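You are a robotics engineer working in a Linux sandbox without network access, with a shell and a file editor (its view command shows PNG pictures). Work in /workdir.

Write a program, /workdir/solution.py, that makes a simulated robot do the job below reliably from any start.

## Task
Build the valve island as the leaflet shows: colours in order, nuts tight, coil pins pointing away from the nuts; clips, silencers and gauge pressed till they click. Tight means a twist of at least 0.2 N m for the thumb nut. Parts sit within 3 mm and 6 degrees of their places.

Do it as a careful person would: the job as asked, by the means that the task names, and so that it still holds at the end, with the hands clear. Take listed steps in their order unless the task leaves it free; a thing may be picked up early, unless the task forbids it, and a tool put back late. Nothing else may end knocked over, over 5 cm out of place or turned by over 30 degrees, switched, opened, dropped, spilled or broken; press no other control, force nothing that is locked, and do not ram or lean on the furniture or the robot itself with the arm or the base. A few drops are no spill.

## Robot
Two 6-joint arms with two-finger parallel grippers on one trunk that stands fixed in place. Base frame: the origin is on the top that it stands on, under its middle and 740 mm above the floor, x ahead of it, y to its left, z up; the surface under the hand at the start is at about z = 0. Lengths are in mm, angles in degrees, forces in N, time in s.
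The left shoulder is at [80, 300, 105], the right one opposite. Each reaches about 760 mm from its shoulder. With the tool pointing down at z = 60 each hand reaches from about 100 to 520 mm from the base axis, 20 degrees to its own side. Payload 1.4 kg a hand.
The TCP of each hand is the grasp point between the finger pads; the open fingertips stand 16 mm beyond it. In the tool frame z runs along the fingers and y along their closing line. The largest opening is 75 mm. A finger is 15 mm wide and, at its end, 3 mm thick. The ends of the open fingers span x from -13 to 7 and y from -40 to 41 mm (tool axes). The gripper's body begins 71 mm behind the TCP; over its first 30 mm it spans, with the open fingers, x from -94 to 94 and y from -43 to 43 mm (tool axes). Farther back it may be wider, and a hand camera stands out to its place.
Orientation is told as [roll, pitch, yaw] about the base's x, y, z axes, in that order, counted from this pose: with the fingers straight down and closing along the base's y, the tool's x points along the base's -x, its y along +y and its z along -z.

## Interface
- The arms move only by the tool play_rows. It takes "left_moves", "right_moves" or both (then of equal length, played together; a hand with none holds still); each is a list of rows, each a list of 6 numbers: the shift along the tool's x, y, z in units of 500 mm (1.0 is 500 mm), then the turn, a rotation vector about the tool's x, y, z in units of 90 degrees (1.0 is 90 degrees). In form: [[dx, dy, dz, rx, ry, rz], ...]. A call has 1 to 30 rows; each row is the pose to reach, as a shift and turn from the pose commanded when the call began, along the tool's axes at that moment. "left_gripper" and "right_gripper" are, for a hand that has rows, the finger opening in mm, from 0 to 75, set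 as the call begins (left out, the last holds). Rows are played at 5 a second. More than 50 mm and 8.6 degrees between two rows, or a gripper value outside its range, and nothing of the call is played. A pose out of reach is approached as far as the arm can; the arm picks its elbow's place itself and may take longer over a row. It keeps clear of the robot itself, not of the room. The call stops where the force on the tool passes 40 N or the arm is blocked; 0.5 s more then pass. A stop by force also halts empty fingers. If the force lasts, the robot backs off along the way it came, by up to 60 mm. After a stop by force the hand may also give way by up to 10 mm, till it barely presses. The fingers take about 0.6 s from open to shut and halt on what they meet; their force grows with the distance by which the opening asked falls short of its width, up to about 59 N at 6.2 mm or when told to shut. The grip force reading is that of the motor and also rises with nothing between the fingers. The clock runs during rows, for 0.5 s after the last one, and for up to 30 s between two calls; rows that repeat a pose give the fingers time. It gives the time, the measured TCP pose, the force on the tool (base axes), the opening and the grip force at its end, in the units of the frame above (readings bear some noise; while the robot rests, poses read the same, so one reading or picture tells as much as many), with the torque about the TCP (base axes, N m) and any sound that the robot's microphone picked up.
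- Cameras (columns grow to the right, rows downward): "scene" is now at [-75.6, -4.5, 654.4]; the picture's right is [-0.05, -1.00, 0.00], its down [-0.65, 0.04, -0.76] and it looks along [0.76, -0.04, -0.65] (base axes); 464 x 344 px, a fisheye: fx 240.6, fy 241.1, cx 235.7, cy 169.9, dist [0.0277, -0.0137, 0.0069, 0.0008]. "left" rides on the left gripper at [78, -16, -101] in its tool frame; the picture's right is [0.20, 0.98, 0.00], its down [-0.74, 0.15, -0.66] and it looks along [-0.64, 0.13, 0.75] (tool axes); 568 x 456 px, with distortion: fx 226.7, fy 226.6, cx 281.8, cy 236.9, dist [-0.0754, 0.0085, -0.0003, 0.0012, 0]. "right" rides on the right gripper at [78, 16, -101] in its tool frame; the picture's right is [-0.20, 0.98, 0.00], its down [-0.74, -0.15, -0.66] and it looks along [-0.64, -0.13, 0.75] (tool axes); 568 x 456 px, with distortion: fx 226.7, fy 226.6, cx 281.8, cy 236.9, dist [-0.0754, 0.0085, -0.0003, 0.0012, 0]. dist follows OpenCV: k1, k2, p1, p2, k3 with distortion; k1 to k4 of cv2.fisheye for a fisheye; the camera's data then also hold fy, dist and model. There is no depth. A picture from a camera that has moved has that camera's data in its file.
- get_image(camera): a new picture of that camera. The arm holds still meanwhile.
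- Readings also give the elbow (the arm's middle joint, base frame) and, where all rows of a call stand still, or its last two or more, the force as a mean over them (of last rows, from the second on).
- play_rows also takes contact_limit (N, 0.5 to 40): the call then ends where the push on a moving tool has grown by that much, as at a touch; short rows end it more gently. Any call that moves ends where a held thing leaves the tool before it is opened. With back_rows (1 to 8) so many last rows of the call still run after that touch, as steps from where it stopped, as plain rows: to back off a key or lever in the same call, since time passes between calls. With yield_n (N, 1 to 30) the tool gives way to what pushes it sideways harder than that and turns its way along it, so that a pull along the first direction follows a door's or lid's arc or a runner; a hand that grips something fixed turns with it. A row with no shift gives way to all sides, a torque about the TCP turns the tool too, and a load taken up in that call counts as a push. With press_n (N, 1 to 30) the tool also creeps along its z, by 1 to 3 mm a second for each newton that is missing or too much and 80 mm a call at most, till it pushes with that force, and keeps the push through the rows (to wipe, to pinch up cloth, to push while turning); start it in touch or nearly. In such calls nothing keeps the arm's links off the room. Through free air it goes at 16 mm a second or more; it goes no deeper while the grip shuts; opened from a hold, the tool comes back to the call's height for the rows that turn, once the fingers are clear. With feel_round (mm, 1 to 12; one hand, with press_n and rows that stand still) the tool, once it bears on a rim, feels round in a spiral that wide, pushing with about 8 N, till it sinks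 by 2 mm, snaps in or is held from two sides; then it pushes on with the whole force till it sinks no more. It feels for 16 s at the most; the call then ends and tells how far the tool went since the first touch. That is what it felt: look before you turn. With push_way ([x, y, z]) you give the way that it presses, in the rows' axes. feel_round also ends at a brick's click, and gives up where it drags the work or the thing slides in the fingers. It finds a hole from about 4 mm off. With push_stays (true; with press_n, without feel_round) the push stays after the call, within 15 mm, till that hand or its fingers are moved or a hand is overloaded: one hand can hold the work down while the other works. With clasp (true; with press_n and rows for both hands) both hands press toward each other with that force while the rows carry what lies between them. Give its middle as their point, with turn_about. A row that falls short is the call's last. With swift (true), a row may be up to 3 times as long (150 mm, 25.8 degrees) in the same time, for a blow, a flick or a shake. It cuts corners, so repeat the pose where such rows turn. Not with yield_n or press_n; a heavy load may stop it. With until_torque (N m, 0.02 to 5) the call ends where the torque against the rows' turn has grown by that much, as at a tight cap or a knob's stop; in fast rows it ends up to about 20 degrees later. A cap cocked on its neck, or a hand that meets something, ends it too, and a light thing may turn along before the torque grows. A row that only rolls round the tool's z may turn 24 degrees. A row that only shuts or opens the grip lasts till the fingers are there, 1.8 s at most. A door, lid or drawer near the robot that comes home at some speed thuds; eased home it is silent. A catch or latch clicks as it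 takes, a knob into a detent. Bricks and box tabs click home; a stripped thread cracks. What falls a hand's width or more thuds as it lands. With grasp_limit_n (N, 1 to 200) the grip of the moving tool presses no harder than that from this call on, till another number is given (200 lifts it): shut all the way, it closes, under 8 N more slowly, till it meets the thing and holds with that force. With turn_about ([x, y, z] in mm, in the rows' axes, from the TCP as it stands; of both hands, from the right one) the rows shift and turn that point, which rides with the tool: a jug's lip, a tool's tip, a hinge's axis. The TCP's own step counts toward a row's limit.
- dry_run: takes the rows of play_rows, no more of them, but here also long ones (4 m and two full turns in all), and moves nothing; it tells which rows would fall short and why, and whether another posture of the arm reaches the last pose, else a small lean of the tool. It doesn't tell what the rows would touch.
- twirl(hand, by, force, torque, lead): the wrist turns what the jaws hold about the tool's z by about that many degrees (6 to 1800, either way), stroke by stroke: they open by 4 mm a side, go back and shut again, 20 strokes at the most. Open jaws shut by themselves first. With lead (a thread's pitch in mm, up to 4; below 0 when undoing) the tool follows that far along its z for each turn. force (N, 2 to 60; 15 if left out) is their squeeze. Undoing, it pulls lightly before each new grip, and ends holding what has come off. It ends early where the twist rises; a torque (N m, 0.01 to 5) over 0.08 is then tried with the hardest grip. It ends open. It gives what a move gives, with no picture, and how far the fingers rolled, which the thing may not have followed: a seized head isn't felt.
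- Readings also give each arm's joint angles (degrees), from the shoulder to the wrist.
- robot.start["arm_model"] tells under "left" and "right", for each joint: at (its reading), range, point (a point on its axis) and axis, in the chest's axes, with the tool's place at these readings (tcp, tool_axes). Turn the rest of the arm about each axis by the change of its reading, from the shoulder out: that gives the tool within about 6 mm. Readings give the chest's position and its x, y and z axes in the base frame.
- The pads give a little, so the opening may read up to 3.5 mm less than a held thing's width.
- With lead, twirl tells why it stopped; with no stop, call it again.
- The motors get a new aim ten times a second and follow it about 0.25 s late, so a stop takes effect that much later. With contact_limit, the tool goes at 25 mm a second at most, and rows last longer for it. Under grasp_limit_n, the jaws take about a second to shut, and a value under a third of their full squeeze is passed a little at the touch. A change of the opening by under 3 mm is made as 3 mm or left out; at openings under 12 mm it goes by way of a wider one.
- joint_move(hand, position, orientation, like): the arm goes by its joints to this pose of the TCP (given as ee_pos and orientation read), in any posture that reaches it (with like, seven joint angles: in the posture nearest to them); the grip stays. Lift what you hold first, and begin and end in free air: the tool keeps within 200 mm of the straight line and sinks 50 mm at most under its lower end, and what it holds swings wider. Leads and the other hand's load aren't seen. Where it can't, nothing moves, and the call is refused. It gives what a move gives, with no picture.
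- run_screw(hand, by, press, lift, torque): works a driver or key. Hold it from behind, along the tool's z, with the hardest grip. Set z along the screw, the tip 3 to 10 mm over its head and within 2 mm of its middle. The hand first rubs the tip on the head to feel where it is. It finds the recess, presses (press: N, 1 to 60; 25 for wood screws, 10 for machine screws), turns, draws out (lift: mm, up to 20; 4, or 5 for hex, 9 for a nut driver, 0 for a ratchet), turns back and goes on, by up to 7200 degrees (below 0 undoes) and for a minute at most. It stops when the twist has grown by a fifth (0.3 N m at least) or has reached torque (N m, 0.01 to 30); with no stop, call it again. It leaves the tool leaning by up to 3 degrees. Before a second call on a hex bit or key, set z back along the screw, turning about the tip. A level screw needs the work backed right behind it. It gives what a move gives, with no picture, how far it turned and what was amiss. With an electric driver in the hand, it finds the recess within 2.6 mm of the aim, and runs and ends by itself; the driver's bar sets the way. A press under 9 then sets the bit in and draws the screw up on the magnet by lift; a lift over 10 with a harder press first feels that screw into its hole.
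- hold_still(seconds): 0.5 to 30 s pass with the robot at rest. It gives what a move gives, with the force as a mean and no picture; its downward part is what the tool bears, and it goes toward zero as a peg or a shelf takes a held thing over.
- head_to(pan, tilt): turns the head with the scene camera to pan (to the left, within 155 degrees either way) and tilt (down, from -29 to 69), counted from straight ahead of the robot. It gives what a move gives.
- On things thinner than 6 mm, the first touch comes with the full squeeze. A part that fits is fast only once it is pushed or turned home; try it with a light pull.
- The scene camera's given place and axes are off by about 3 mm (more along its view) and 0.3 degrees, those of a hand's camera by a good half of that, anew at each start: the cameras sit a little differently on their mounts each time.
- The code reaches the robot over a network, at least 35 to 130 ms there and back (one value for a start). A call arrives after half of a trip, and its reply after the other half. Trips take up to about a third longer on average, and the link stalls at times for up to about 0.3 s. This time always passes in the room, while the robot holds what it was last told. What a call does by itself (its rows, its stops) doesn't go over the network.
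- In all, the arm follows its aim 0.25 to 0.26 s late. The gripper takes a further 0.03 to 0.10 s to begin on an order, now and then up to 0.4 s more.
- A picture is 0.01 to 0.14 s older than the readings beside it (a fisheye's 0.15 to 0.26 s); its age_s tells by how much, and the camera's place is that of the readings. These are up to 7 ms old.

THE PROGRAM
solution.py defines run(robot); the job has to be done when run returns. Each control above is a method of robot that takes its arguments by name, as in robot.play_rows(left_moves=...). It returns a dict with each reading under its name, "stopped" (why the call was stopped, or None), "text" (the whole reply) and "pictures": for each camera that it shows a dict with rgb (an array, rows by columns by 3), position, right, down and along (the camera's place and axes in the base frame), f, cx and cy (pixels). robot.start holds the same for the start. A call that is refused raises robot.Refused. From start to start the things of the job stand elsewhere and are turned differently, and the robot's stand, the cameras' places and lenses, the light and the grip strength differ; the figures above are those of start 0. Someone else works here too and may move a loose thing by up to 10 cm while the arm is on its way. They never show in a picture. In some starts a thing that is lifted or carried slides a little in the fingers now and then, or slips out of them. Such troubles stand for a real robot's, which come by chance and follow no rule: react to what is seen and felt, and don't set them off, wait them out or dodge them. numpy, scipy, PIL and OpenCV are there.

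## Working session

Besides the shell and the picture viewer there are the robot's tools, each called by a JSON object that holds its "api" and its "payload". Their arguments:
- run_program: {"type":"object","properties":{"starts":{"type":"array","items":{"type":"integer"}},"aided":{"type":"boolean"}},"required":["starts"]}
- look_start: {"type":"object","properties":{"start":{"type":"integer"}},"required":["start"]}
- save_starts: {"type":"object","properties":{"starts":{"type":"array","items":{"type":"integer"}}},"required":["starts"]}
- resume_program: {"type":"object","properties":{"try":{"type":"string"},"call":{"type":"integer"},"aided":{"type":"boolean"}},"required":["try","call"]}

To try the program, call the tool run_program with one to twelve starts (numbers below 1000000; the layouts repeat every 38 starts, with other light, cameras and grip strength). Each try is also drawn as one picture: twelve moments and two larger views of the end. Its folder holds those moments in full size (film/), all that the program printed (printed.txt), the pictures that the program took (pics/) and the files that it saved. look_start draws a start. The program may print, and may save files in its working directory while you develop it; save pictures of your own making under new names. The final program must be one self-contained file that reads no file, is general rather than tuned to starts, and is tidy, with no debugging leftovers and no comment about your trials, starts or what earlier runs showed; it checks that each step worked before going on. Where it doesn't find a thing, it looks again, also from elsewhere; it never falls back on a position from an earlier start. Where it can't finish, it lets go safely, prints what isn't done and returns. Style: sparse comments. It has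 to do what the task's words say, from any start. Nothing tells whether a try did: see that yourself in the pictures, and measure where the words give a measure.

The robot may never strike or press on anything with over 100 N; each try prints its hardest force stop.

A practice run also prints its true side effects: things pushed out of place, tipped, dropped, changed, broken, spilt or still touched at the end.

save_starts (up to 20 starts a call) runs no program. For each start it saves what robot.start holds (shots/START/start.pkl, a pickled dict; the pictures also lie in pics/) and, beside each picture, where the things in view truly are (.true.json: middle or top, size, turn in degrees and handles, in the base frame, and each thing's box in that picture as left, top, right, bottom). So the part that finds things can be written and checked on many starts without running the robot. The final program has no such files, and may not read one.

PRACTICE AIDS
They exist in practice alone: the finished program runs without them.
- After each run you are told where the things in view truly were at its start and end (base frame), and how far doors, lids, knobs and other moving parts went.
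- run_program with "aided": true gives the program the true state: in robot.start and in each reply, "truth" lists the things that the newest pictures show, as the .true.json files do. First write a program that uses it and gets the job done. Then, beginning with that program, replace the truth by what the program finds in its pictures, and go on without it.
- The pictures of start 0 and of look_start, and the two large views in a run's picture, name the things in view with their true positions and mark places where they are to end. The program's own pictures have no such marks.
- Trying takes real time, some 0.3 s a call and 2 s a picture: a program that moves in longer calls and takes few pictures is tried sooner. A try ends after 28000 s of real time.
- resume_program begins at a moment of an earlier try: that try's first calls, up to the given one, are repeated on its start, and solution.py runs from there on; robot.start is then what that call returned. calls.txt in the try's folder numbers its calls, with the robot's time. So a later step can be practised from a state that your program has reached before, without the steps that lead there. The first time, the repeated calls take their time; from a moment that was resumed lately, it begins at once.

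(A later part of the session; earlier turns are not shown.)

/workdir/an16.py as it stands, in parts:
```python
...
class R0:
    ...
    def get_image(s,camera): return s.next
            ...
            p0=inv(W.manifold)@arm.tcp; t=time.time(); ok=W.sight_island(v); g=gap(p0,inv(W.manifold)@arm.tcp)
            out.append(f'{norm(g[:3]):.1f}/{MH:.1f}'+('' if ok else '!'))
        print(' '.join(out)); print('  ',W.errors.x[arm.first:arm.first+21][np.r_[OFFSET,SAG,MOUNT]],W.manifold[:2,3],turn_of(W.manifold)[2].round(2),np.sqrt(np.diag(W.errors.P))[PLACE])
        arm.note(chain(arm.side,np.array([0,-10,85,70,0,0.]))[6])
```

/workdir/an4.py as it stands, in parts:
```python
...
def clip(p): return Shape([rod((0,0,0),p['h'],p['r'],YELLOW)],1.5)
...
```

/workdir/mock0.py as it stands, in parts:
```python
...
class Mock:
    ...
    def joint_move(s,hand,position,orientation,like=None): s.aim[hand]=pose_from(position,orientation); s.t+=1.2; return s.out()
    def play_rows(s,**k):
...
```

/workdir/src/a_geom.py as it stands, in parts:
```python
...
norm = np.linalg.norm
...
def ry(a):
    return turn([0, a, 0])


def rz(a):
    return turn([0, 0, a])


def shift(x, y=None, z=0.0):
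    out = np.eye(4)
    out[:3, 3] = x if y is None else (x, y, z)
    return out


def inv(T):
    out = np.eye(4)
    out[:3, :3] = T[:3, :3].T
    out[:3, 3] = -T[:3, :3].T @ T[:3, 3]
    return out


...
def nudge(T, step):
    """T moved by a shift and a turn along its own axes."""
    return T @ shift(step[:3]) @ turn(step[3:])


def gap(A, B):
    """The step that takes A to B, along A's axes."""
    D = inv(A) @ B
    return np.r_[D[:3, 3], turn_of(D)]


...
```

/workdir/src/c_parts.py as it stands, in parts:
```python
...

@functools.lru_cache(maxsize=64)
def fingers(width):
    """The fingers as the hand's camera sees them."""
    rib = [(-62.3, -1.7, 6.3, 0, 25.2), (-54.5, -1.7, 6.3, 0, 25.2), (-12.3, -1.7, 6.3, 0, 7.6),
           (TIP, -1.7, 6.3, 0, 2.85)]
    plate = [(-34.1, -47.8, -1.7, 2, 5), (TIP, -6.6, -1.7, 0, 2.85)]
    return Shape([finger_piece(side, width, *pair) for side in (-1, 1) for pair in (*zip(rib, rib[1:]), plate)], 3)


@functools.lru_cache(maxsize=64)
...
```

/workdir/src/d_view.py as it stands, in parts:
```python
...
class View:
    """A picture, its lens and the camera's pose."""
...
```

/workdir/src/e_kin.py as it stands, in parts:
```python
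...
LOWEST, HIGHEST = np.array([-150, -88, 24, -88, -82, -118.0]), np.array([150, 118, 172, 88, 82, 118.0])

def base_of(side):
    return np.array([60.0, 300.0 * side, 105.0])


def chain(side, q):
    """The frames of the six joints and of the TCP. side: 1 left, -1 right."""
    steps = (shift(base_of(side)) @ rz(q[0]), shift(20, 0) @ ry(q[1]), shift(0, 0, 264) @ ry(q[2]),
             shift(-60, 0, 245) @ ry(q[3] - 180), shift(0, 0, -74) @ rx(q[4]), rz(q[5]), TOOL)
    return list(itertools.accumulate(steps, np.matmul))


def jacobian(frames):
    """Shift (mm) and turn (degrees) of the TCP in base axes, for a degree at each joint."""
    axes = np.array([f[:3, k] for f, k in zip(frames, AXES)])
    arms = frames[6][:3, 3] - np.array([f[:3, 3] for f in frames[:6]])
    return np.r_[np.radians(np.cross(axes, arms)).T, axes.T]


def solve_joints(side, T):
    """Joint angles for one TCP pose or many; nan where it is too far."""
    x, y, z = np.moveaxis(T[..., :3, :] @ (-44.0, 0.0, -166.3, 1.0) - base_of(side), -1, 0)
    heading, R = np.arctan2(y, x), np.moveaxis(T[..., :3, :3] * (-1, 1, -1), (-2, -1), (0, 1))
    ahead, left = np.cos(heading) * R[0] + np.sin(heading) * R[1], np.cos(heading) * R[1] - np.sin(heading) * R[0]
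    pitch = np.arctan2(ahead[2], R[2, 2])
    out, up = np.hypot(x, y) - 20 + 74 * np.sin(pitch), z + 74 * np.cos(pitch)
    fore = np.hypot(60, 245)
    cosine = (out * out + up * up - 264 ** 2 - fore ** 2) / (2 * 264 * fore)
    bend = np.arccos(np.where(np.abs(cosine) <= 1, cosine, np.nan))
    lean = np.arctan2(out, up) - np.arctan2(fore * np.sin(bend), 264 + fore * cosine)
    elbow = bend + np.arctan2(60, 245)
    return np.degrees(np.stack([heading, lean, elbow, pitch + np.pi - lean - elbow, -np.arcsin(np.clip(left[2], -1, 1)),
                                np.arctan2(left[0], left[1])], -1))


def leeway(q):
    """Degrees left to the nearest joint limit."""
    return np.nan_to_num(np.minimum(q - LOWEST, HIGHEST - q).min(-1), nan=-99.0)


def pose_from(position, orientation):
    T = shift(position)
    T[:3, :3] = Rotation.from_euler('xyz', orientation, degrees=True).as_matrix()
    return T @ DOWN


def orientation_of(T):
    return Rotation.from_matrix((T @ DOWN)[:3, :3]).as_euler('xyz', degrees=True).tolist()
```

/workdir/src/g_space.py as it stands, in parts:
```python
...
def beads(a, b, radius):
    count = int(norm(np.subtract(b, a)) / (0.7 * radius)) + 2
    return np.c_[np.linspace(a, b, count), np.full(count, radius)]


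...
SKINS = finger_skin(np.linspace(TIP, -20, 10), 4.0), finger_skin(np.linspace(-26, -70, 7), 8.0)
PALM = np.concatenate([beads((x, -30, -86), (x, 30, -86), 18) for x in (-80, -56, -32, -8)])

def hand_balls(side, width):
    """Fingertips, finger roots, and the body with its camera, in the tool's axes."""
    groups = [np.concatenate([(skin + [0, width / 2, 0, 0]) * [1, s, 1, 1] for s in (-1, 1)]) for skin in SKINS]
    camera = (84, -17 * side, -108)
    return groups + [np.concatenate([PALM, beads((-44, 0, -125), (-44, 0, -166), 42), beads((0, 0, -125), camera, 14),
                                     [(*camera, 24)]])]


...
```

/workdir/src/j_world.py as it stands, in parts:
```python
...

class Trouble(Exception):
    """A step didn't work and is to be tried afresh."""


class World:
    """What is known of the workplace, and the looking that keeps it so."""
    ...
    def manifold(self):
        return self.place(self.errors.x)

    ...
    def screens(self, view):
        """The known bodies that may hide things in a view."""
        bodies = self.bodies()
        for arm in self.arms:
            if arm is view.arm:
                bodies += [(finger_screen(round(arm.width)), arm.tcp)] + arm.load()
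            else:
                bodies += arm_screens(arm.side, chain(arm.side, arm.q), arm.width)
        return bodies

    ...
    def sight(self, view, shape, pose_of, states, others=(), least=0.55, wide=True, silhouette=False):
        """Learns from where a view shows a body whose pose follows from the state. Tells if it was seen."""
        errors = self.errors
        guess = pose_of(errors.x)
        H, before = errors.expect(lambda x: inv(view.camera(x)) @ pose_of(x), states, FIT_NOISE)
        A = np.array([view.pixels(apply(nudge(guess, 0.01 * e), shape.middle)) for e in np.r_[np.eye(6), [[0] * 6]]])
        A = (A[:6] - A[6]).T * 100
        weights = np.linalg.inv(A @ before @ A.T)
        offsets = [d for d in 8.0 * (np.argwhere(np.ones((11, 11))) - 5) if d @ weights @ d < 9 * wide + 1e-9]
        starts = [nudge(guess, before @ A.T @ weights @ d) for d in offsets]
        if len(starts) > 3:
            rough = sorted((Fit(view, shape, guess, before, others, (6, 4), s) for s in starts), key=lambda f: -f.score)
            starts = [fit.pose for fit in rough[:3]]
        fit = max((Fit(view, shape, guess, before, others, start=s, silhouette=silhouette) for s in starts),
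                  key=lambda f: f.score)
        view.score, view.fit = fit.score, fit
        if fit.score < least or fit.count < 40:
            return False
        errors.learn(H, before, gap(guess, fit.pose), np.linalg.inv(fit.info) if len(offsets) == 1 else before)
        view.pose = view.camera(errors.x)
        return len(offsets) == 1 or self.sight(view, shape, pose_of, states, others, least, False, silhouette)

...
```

```bash
cd /workdir && python - <<'E'
p='src/e_kin.py'; s=open(p).read()
s=s.replace('''def chain(side, q):
    """The frames of the six joints and of the TCP. side: 1 left, -1 right."""
    steps = (shift(base_of(side)) @ rz(q[0]), shift(20, 0) @ ry(q[1]), shift(0, 0, 264) @ ry(q[2]),''','''def chain(base, q):
    """The frames of the six joints and of the TCP."""
    steps = (shift(base) @ rz(q[0]), shift(20, 0) @ ry(q[1]), shift(0, 0, 264) @ ry(q[2]),''')
s=s.replace('''def base_of(side):
    return np.array([60.0, 300.0 * side, 105.0])


''','').replace('def solve_joints(side, T)','def solve_joints(base, T)').replace('- base_of(side)','- base')
s=s.replace('''def leeway(q):
    """Degrees left to the nearest joint limit."""
    return np.nan_to_num(np.minimum(q - LOWEST, HIGHEST - q).min(-1), nan=-99.0)


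''','')
open(p,'w').write(s)
p='src/g_space.py'; s=open(p).read()
s=s.replace('''def hand_balls(side, width):
    """Fingertips, finger roots, and the body with its camera, in the tool's axes."""
    groups = [np.concatenate([(skin + [0, width / 2, 0, 0]) * [1, s, 1, 1] for s in (-1, 1)]) for skin in SKINS]
    camera = (84, -17 * side, -108)
    return groups + [np.concatenate([PALM, beads((-44, 0, -125), (-44, 0, -166), 42), beads((0, 0, -125), camera, 14),
                                     [(*camera, 24)]])]
''','''@functools.lru_cache(maxsize=64)
def hand_balls(side, width):
    """Fingertips, finger roots, and the body with its camera, in the tool's axes and with a margin."""
    groups = [np.concatenate([(skin + [0, width / 2, 0, margin]) * [1, s, 1, 1] for s in (-1, 1)])
              for skin, margin in zip(SKINS, (0, 1.5))]
    camera = (84, -17 * side, -108)
    body = [PALM, beads((-44, 0, -125), (-44, 0, -166), 42), beads((0, 0, -125), camera, 14), [(*camera, 24)]]
    return groups + [np.concatenate(body) + [0, 0, 0, 4]]
''')
open(p,'w').write(s)
E
cat > src/h_arm.py <<'E'


# ---------------------------------------------------------------- what the readings miss

OFFSET, SAG, SLACK, MOUNT, BASE = np.split(np.arange(24), [6, 9, 15, 21])
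SCENE, PLACE = 48 + np.arange(6), 54 + np.arange(3)
SLACK_SPREAD = np.array([0.18, 0.11, 0.11, 0.15, 0.18, 0.18])


class Errors:
    """A Kalman filter: each arm's joint offsets, sag, slack, camera mount and base, the scene camera, the manifold."""

    def __init__(self):
        arm = np.r_[0.6, 0.7, 0.7, 2.5, 2, 2, 0.04, 0.08, 0.2, SLACK_SPREAD, 1.3, 1.3, 3, 0.2, 0.2, 0.2, 12, 7, 3]
        self.x = np.zeros(57)
        self.P = np.diag(np.r_[arm, arm, 2.5, 2.5, 5, 0.3, 0.3, 0.3, 15, 15, 1.5] ** 2)

    def loosen(self, which, kept):
        """Slack changes as the joints move."""
        self.x[which] *= kept
        self.P[which] *= kept
        self.P[:, which] *= kept
        self.P[which, which] += (1 - kept ** 2) * SLACK_SPREAD ** 2

    def expect(self, seen, which, spread):
        """How a pose seen(x) in a camera changes with the state, and its covariance."""
        H, base = np.zeros((6, len(self.x))), seen(self.x)
        for k in which:
            H[:, k] = gap(base, seen(self.x + 0.01 * (np.arange(len(self.x)) == k))) * 100
        return H, H @ self.P @ H.T + np.diag(np.square(spread))

    def learn(self, H, before, step, after):
        gain = self.P @ H.T @ np.linalg.inv(before)
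        self.x = self.x + gain @ step
        self.P = self.P - gain @ (before - after) @ gain.T


def weight_torques(q):
    """What the arm's weight puts on shoulder, elbow and wrist, in N m."""
    frames = chain(np.zeros(3), q)
    out = np.array([f[:3, 3] @ frames[0][:3, 0] for f in frames]) / 100
    centres = np.array([(out[1] + out[2]) / 2, (out[2] + out[3]) / 2, 0.8 * out[4] + 0.2 * out[6]])
    masses = np.array([1.5, 1.0, 1.4])
    return np.array([masses[k:] @ (centres[k:] - out[k + 1]) for k in range(3)])


# ---------------------------------------------------------------- the arms

FRICTION = np.array([0.5, 1.27, 1.25, 1.42, 1.2, 1.0])
DROOP = np.array([0.0, 0.21, 0.1, 0.12, 0.0, 0.0])
STIFFNESS = np.radians([80, 80, 80, 10, 10, 10])
QUIET_SHAKE = np.array([1, 1, -1, 1, -1, -1])
ROW_UNITS = np.array([500, 500, 500, 90, 90, 90])


class Trouble(Exception):
    """A step didn't work and is to be tried afresh."""


class Arm:
    """Poses and joint angles here are the estimated true ones, except for `reading`, `aim` and commands."""

    def __init__(self, robot, name, errors):
        self.robot, self.name, self.errors = robot, name, errors
        self.side, self.first = (1, 0) if name == 'left' else (-1, 24)
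        self.foot = np.array([60.0, 300.0 * self.side, 105.0])
        self.reading, self.aim, self.trim, self.heard = None, None, np.zeros(6), ''
        self.read(robot.start)
        self.opening = self.width
        self.mount = inv(chain(self.foot, self.reading)[6]) @ View(robot.start['pictures'][name]).pose
        self.part, self.in_hand, self.park = None, None, None

    def read(self, reply):
        self.note(pose_from(reply[self.name + '_ee_pos'], reply[self.name + '_orientation']))
        self.width = float(reply[self.name + '_width'])
        self.force = np.array(reply[self.name + '_force'], float)
        self.heard += reply['text']

    def note(self, T):
        q = solve_joints(self.foot, T)
        if self.reading is not None:
            self.errors.loosen(self.first + SLACK, np.exp(-np.abs(q - self.reading).max() / 8))
        self.reading = q

    def fault(self, q, x=None):
        x = (self.errors.x if x is None else x)[self.first:]
        return x[OFFSET] + x[SLACK] + np.r_[0, (x[SAG] + (0.06, 0.13, 0.15)) * weight_torques(q), 0, 0]

    @property
    def q(self):
        return self.reading + self.fault(self.reading)

    @property
    def tcp(self):
        return self.tool(self.errors.x)

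    def tool(self, x):
        return chain(self.foot + x[self.first + BASE], self.reading + self.fault(self.reading, x))[6]

    def camera(self, x):
        return nudge(self.tool(x) @ self.mount, x[self.first + MOUNT])

    def frames(self, q):
        return chain(self.foot + self.errors.x[self.first + BASE], q)

    def solve(self, T):
        return solve_joints(self.foot + self.errors.x[self.first + BASE], T)

    def leeway(self, q):
        """Degrees left to the nearest joint limit."""
        read = q - self.errors.x[self.first + OFFSET]
        return np.nan_to_num(np.minimum(np.minimum(q, read) - LOWEST, HIGHEST - np.maximum(q, read)).min(-1), nan=-99.0)

    def load(self):
        return [] if self.part is None else [(self.part.kind.shape, self.tcp @ self.in_hand)]

    def picture(self):
        view = View(self.robot.get_image(camera=self.name)['pictures'][self.name])
        self.note(view.pose @ inv(self.mount))
        view.blind[322:] = 1
        view.camera, view.states, view.arm = self.camera, self.first + np.arange(24), self
        view.pose = self.camera(self.errors.x)
        return view

    def command(self, q):
        return q - self.fault(q - self.fault(q)) - DROOP + self.trim

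    def jump(self, q):
        """Goes by the joints, which also tells where the command stands."""
        self.trim = np.zeros(6)
        T = chain(self.foot, self.command(q))[6]
        reply = self.robot.joint_move(hand=self.name, position=T[:3, 3].tolist(), orientation=orientation_of(T))
        self.aim = None if reply['stopped'] else T
        self.read(reply)

    def play(self, commands, grip=None, **options):
        """Plays joint commands, five a second."""
        if not np.isfinite(commands).all():
            raise Trouble('a pose is out of reach')
        poses = [chain(self.foot, self.reading - DROOP)[6] if self.aim is None else self.aim]
        for q in commands:
            step = gap(poses[-1], chain(self.foot, q)[6])
            count = int(max(norm(step[:3]) / 49, norm(step[3:]) / 8.4)) + 1
            poses += [nudge(poses[-1], step * k / count) for k in range(1, count + 1)]
        if grip is not None:
            self.opening = options[self.name + '_gripper'] = float(np.clip(grip, 0, 75))
        for k in range(0, len(poses) - 1, 30):
            rows = [(gap(poses[k], T) / ROW_UNITS).tolist() for T in poses[k + 1:k + 31]]
            reply = self.robot.play_rows(**{self.name + '_moves': rows}, **options)
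            self.read(reply)
            if reply['stopped']:
                self.aim = None
                raise Trouble(reply['stopped'])
        if self.aim is not None:
            self.aim = poses[-1]

    def line(self, T, q=None):
        """Joint angles along a straight line to T."""
        A = self.tcp if q is None else self.frames(q)[6]
        step = gap(A, T)
        count = int(max(norm(step[:3]) / 10, norm(step[3:]) / 4)) + 1
        return self.solve(np.array([nudge(A, step * k / count) for k in range(count + 1)]))

    def paced(self, path, speed):
        """A path as rows that start and stop gently."""
        if self.leeway(path).min() < -3:
            raise Trouble('a pose is out of reach')
        poses = [self.frames(q)[6] for q in path]
        steps = np.array([gap(a, b) for a, b in zip(poses, poses[1:])])
        way = np.r_[0, np.cumsum(np.maximum(norm(steps[:, :3], axis=1) / 44, norm(steps[:, 3:], axis=1) / 7.5) + 1e-6)]
        count = int(way[-1] / speed + 2.3)
        pace = np.minimum(np.minimum(np.arange(count) + 0.6, count - 0.65 - np.arange(count)) / 1.4, 1)
        at = np.cumsum(pace) / pace.sum() * way[-1]
        return list(np.array([np.interp(at, way, column) for column in path.T]).T)

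    def led(self, rows):
        """Commands that run ahead of each joint by its friction."""
        out, lead, last = [], np.zeros(6), self.q
        for q in rows:
            lead = np.clip(lead + (q - last) * 8, -1, 1)
            out.append(self.command(q) + lead * FRICTION)
            last = q
        return out

    def shaken(self, q, sizes=(1.5, 1.25, 1.0, 0.75)):
        """A dying shake of the joints, which frees them and hardly moves the TCP."""
        centre = self.command(q)
        return [centre + (-1) ** k * size * FRICTION * QUIET_SHAKE for k, size in enumerate(sizes) for _ in 'ab'] + [centre]

    def follow(self, *paths, speed=1.0, grip=None, settle=False):
        rows = [q for path in paths if len(path) > 1 for q in self.paced(path, speed)]
        self.play(self.led(rows) + (self.shaken(rows[-1]) if settle else []), grip)
        if settle:
            self.trim = np.clip(self.trim + 0.7 * (rows[-1] - self.q), -1.5, 1.5)

    def settle(self, T, within, tries=3):
        q = self.solve(T)
        for _ in range(tries):
            off = gap(self.tcp, T)
            if norm(off[:3]) < within and norm(off[3:]) < 1.2:
                break
            self.play(self.shaken(q))
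            self.trim = np.clip(self.trim + 0.7 * (q - self.q), -1.5, 1.5)

    def give(self, q, force, point=(0, 0, 0), torque=(0, 0, 0)):
        """How far to command beyond q for a push (base axes) at a point of the tool."""
        frames = self.frames(q)
        torque = np.array(torque) + np.cross(frames[6][:3, :3] @ point, force) / 1000
        return jacobian(frames).T @ np.r_[np.degrees(force) / 1000, torque] / STIFFNESS

    def grip(self, width, rows=3):
        self.play([self.command(self.q)] * rows, width)
E
python - <<'E'
p='/workdir/src/j_world.py'; s=open(p).read()
s=s.replace('''class Trouble(Exception):
    """A step didn't work and is to be tried afresh."""


''','').replace("chain(arm.side, arm.q)","arm.frames(arm.q)")
s=s.replace("if d @ weights @ d < 9 * wide + 1e-9]","if d @ weights @ d <= 3 * 3 * wide]")
s=s.replace("8.0 * (np.argwhere(np.ones((11, 11))) - 5)","8.0 * (np.argwhere(np.ones((15, 15))) - 7)")
open(p,'w').write(s)
for p in ('an16.py',):
    s=open(p).read().replace('chain(arm.side,','chain(arm.foot,').replace('arm.first+21][np.r_[OFFSET,SAG,MOUNT]]','arm.first+24][np.r_[OFFSET,BASE]]').replace("out.append(f'{norm(g[:3]):.1f}/{MH:.1f}'","out.append(f'{norm(g[:3]):.1f}/{MH:.0f}'+(f'({time.time()-t:.0f}s)' if time.time()-t>2 else '')"); open(p,'w').write(s)
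E
python an16.py
```

```text
runs/008_start1 [ -84.  729. -533.  655.] [347.09  61.94  -0.  ] 0.8291509864935269
[f0.69 0.6] 8.5/0(4s) [f0.70 0.2] 0.8/2 [f0.71 0.1] 1.0/1 2.3/0 0.8/2 1.6/2 0.9/1 0.4/1 1.1/2 0.3/1 0.3/1 0.3/1 0.9/1 1.4/2 1.4/2 1.3/1 0.6/1 1.7/2 1.3/1 1.8/2 0.9/1 0.4/1 0.7/1 0.3/1
   [-0.16 -0.65 -0.15 -1.94  1.37  0.97 -7.42 -0.95 -0.64] [347.93  62.27] 0.09 [3.89 3.71 0.33]
[f0.70 1.0] 9.9/0(4s) [f0.66 0.5] 0.8/2 [f0.65 0.3] 1.4/2 2.1/1 2.5/0 1.8/2 0.2/1 0.8/1 1.1/1 1.5/2 2.9/1 1.1/1 1.8/2 1.6/2 0.5/1 0.9/1 0.3/1 1.0/2 0.6/1 1.3/2 1.8/2 0.6/1 0.5/1 2.4/1
   [ 0.25 -0.38 -0.57 -1.2  -1.53  1.06 -6.52  4.45 -1.87] [348.68  61.  ] 0.08 [3.71 3.33 0.29]
runs/008_start21 [ -78.  738. -731.  460.] [ 350.73 -136.26   -0.  ] 0.836956919052952
[f0.65 1.4] 9.0/0(7s) [f0.66 0.3] 2.4/4 [f0.64 0.2] 1.9/2 2.2/3 1.9/1 0.8/2 1.9/2 1.8/2 1.2/2 2.1/2 1.5/2 1.0/2 0.9/1 1.4/2 0.7/1 1.5/2 0.6/1 0.8/1 0.7/2 1.6/2 0.8/2 1.8/2 0.2/0 2.6/3
   [ 0.43 -0.36 -0.51 -1.16  0.02 -1.93 -4.94 -0.98 -1.51] [ 351.23 -136.14] 0.21 [4.32 3.7  0.33]
[f0.69 1.4] 11.0/0(7s) [f0.67 0.3] 1.7/4 [f0.69 0.3] 2.1/3 2.9/3 2.8/3 1.2/2 1.2/2 1.5/2 1.3/2 1.0/2 0.8/2 1.4/4 1.3/2 0.6/2 2.2/3 2.1/2 0.8/2 1.3/2 1.6/2 3.0/3 1.4/2 0.9/2 1.0/2 0.8/3
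   [ 0.04 -0.45  0.32  5.88  1.48 -1.02 28.79 -1.94 -2.14] [ 347.32 -136.1 ] 0.06 [4.05 3.31 0.29]
runs/008_start3 [ -84.  732. -638.  559.] [346.94 -38.28  -0.  ] 0.8293860493106765
[f0.68 1.2] 4.4/0(6s) [f0.66 0.2] 2.3/5 [f0.70 0.1] 1.8/3 6.0/1 2.5/3 2.4/2 1.6/2 1.4/2 0.6/0 1.1/2 1.1/1 0.6/1 0.6/1 3.7/3 1.1/2 1.4/2 0.6/1 0.8/1 2.6/3 1.9/2 1.5/3 0.6/1 1.1/2 2.3/3
   [ 0.76 -0.25 -0.12  0.57 -2.65 -2.7   2.55  1.6  -0.49] [346.59 -39.16] -0.14 [3.97 3.71 0.33]
[f0.67 2.2] 5.5/0(6s) [f0.66 0.7] 3.2/10 [f0.65 0.3] 1.8/3 1.4/3 1.0/1 2.0/2 0.4/1 1.0/2 2.7/2 0.9/3 0.5/2 0.2/2 1.1/2 1.3/2 2.8/2 1.6/2 1.5/3 1.1/2 0.6/2 2.2/2 1.0/1 0.5/1 0.7/1 1.2/2
   [ 0.18 -0.94 -0.21  0.13 -1.28 -2.19 -0.93  2.12 -1.75] [346.67 -39.8 ] -0.17 [3.77 3.33 0.29]
runs/008_start7 [ -90.  726. -638.  556.] [339.44 -42.48  -0.  ] 0.8325699711384481
[f0.66 1.0] 9.5/0(5s) [f0.66 0.4] 0.8/2 [f0.66 0.2] 1.5/2 2.6/0 2.0/2 0.8/2 0.3/1 1.2/1 1.5/1 0.8/0 0.8/1 1.7/2 1.4/2 1.4/2 3.3/3 1.5/2 0.3/1 1.4/2 1.1/1 1.6/2 1.8/2 1.2/2 1.3/2 1.4/2
   [-0.31 -0.38 -0.31  0.35  1.44  0.49 -5.94 -3.44 -0.44] [340.22 -41.17] -0.09 [4.35 3.76 0.33]
[f0.67 1.2] 11.3/0(7s) [f0.67 0.4] 2.6/3 [f0.68 0.2] 0.7/2 2.9/2 1.8/2 1.3/2 0.3/1 0.3/1 0.6/1 1.2/2 1.5/1 1.8/2 1.1/2 0.7/1 0.8/1 1.0/2 0.2/1 1.4/1 0.7/1 0.2/0 0.3/1 0.5/1 0.4/1 0.9/2
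   [ 0.07 -0.76 -0.03 -0.91 -1.21 -1.93 -8.38  0.42  0.7 ] [341.33 -41.34] -0.09 [4.09 3.36 0.28]
```

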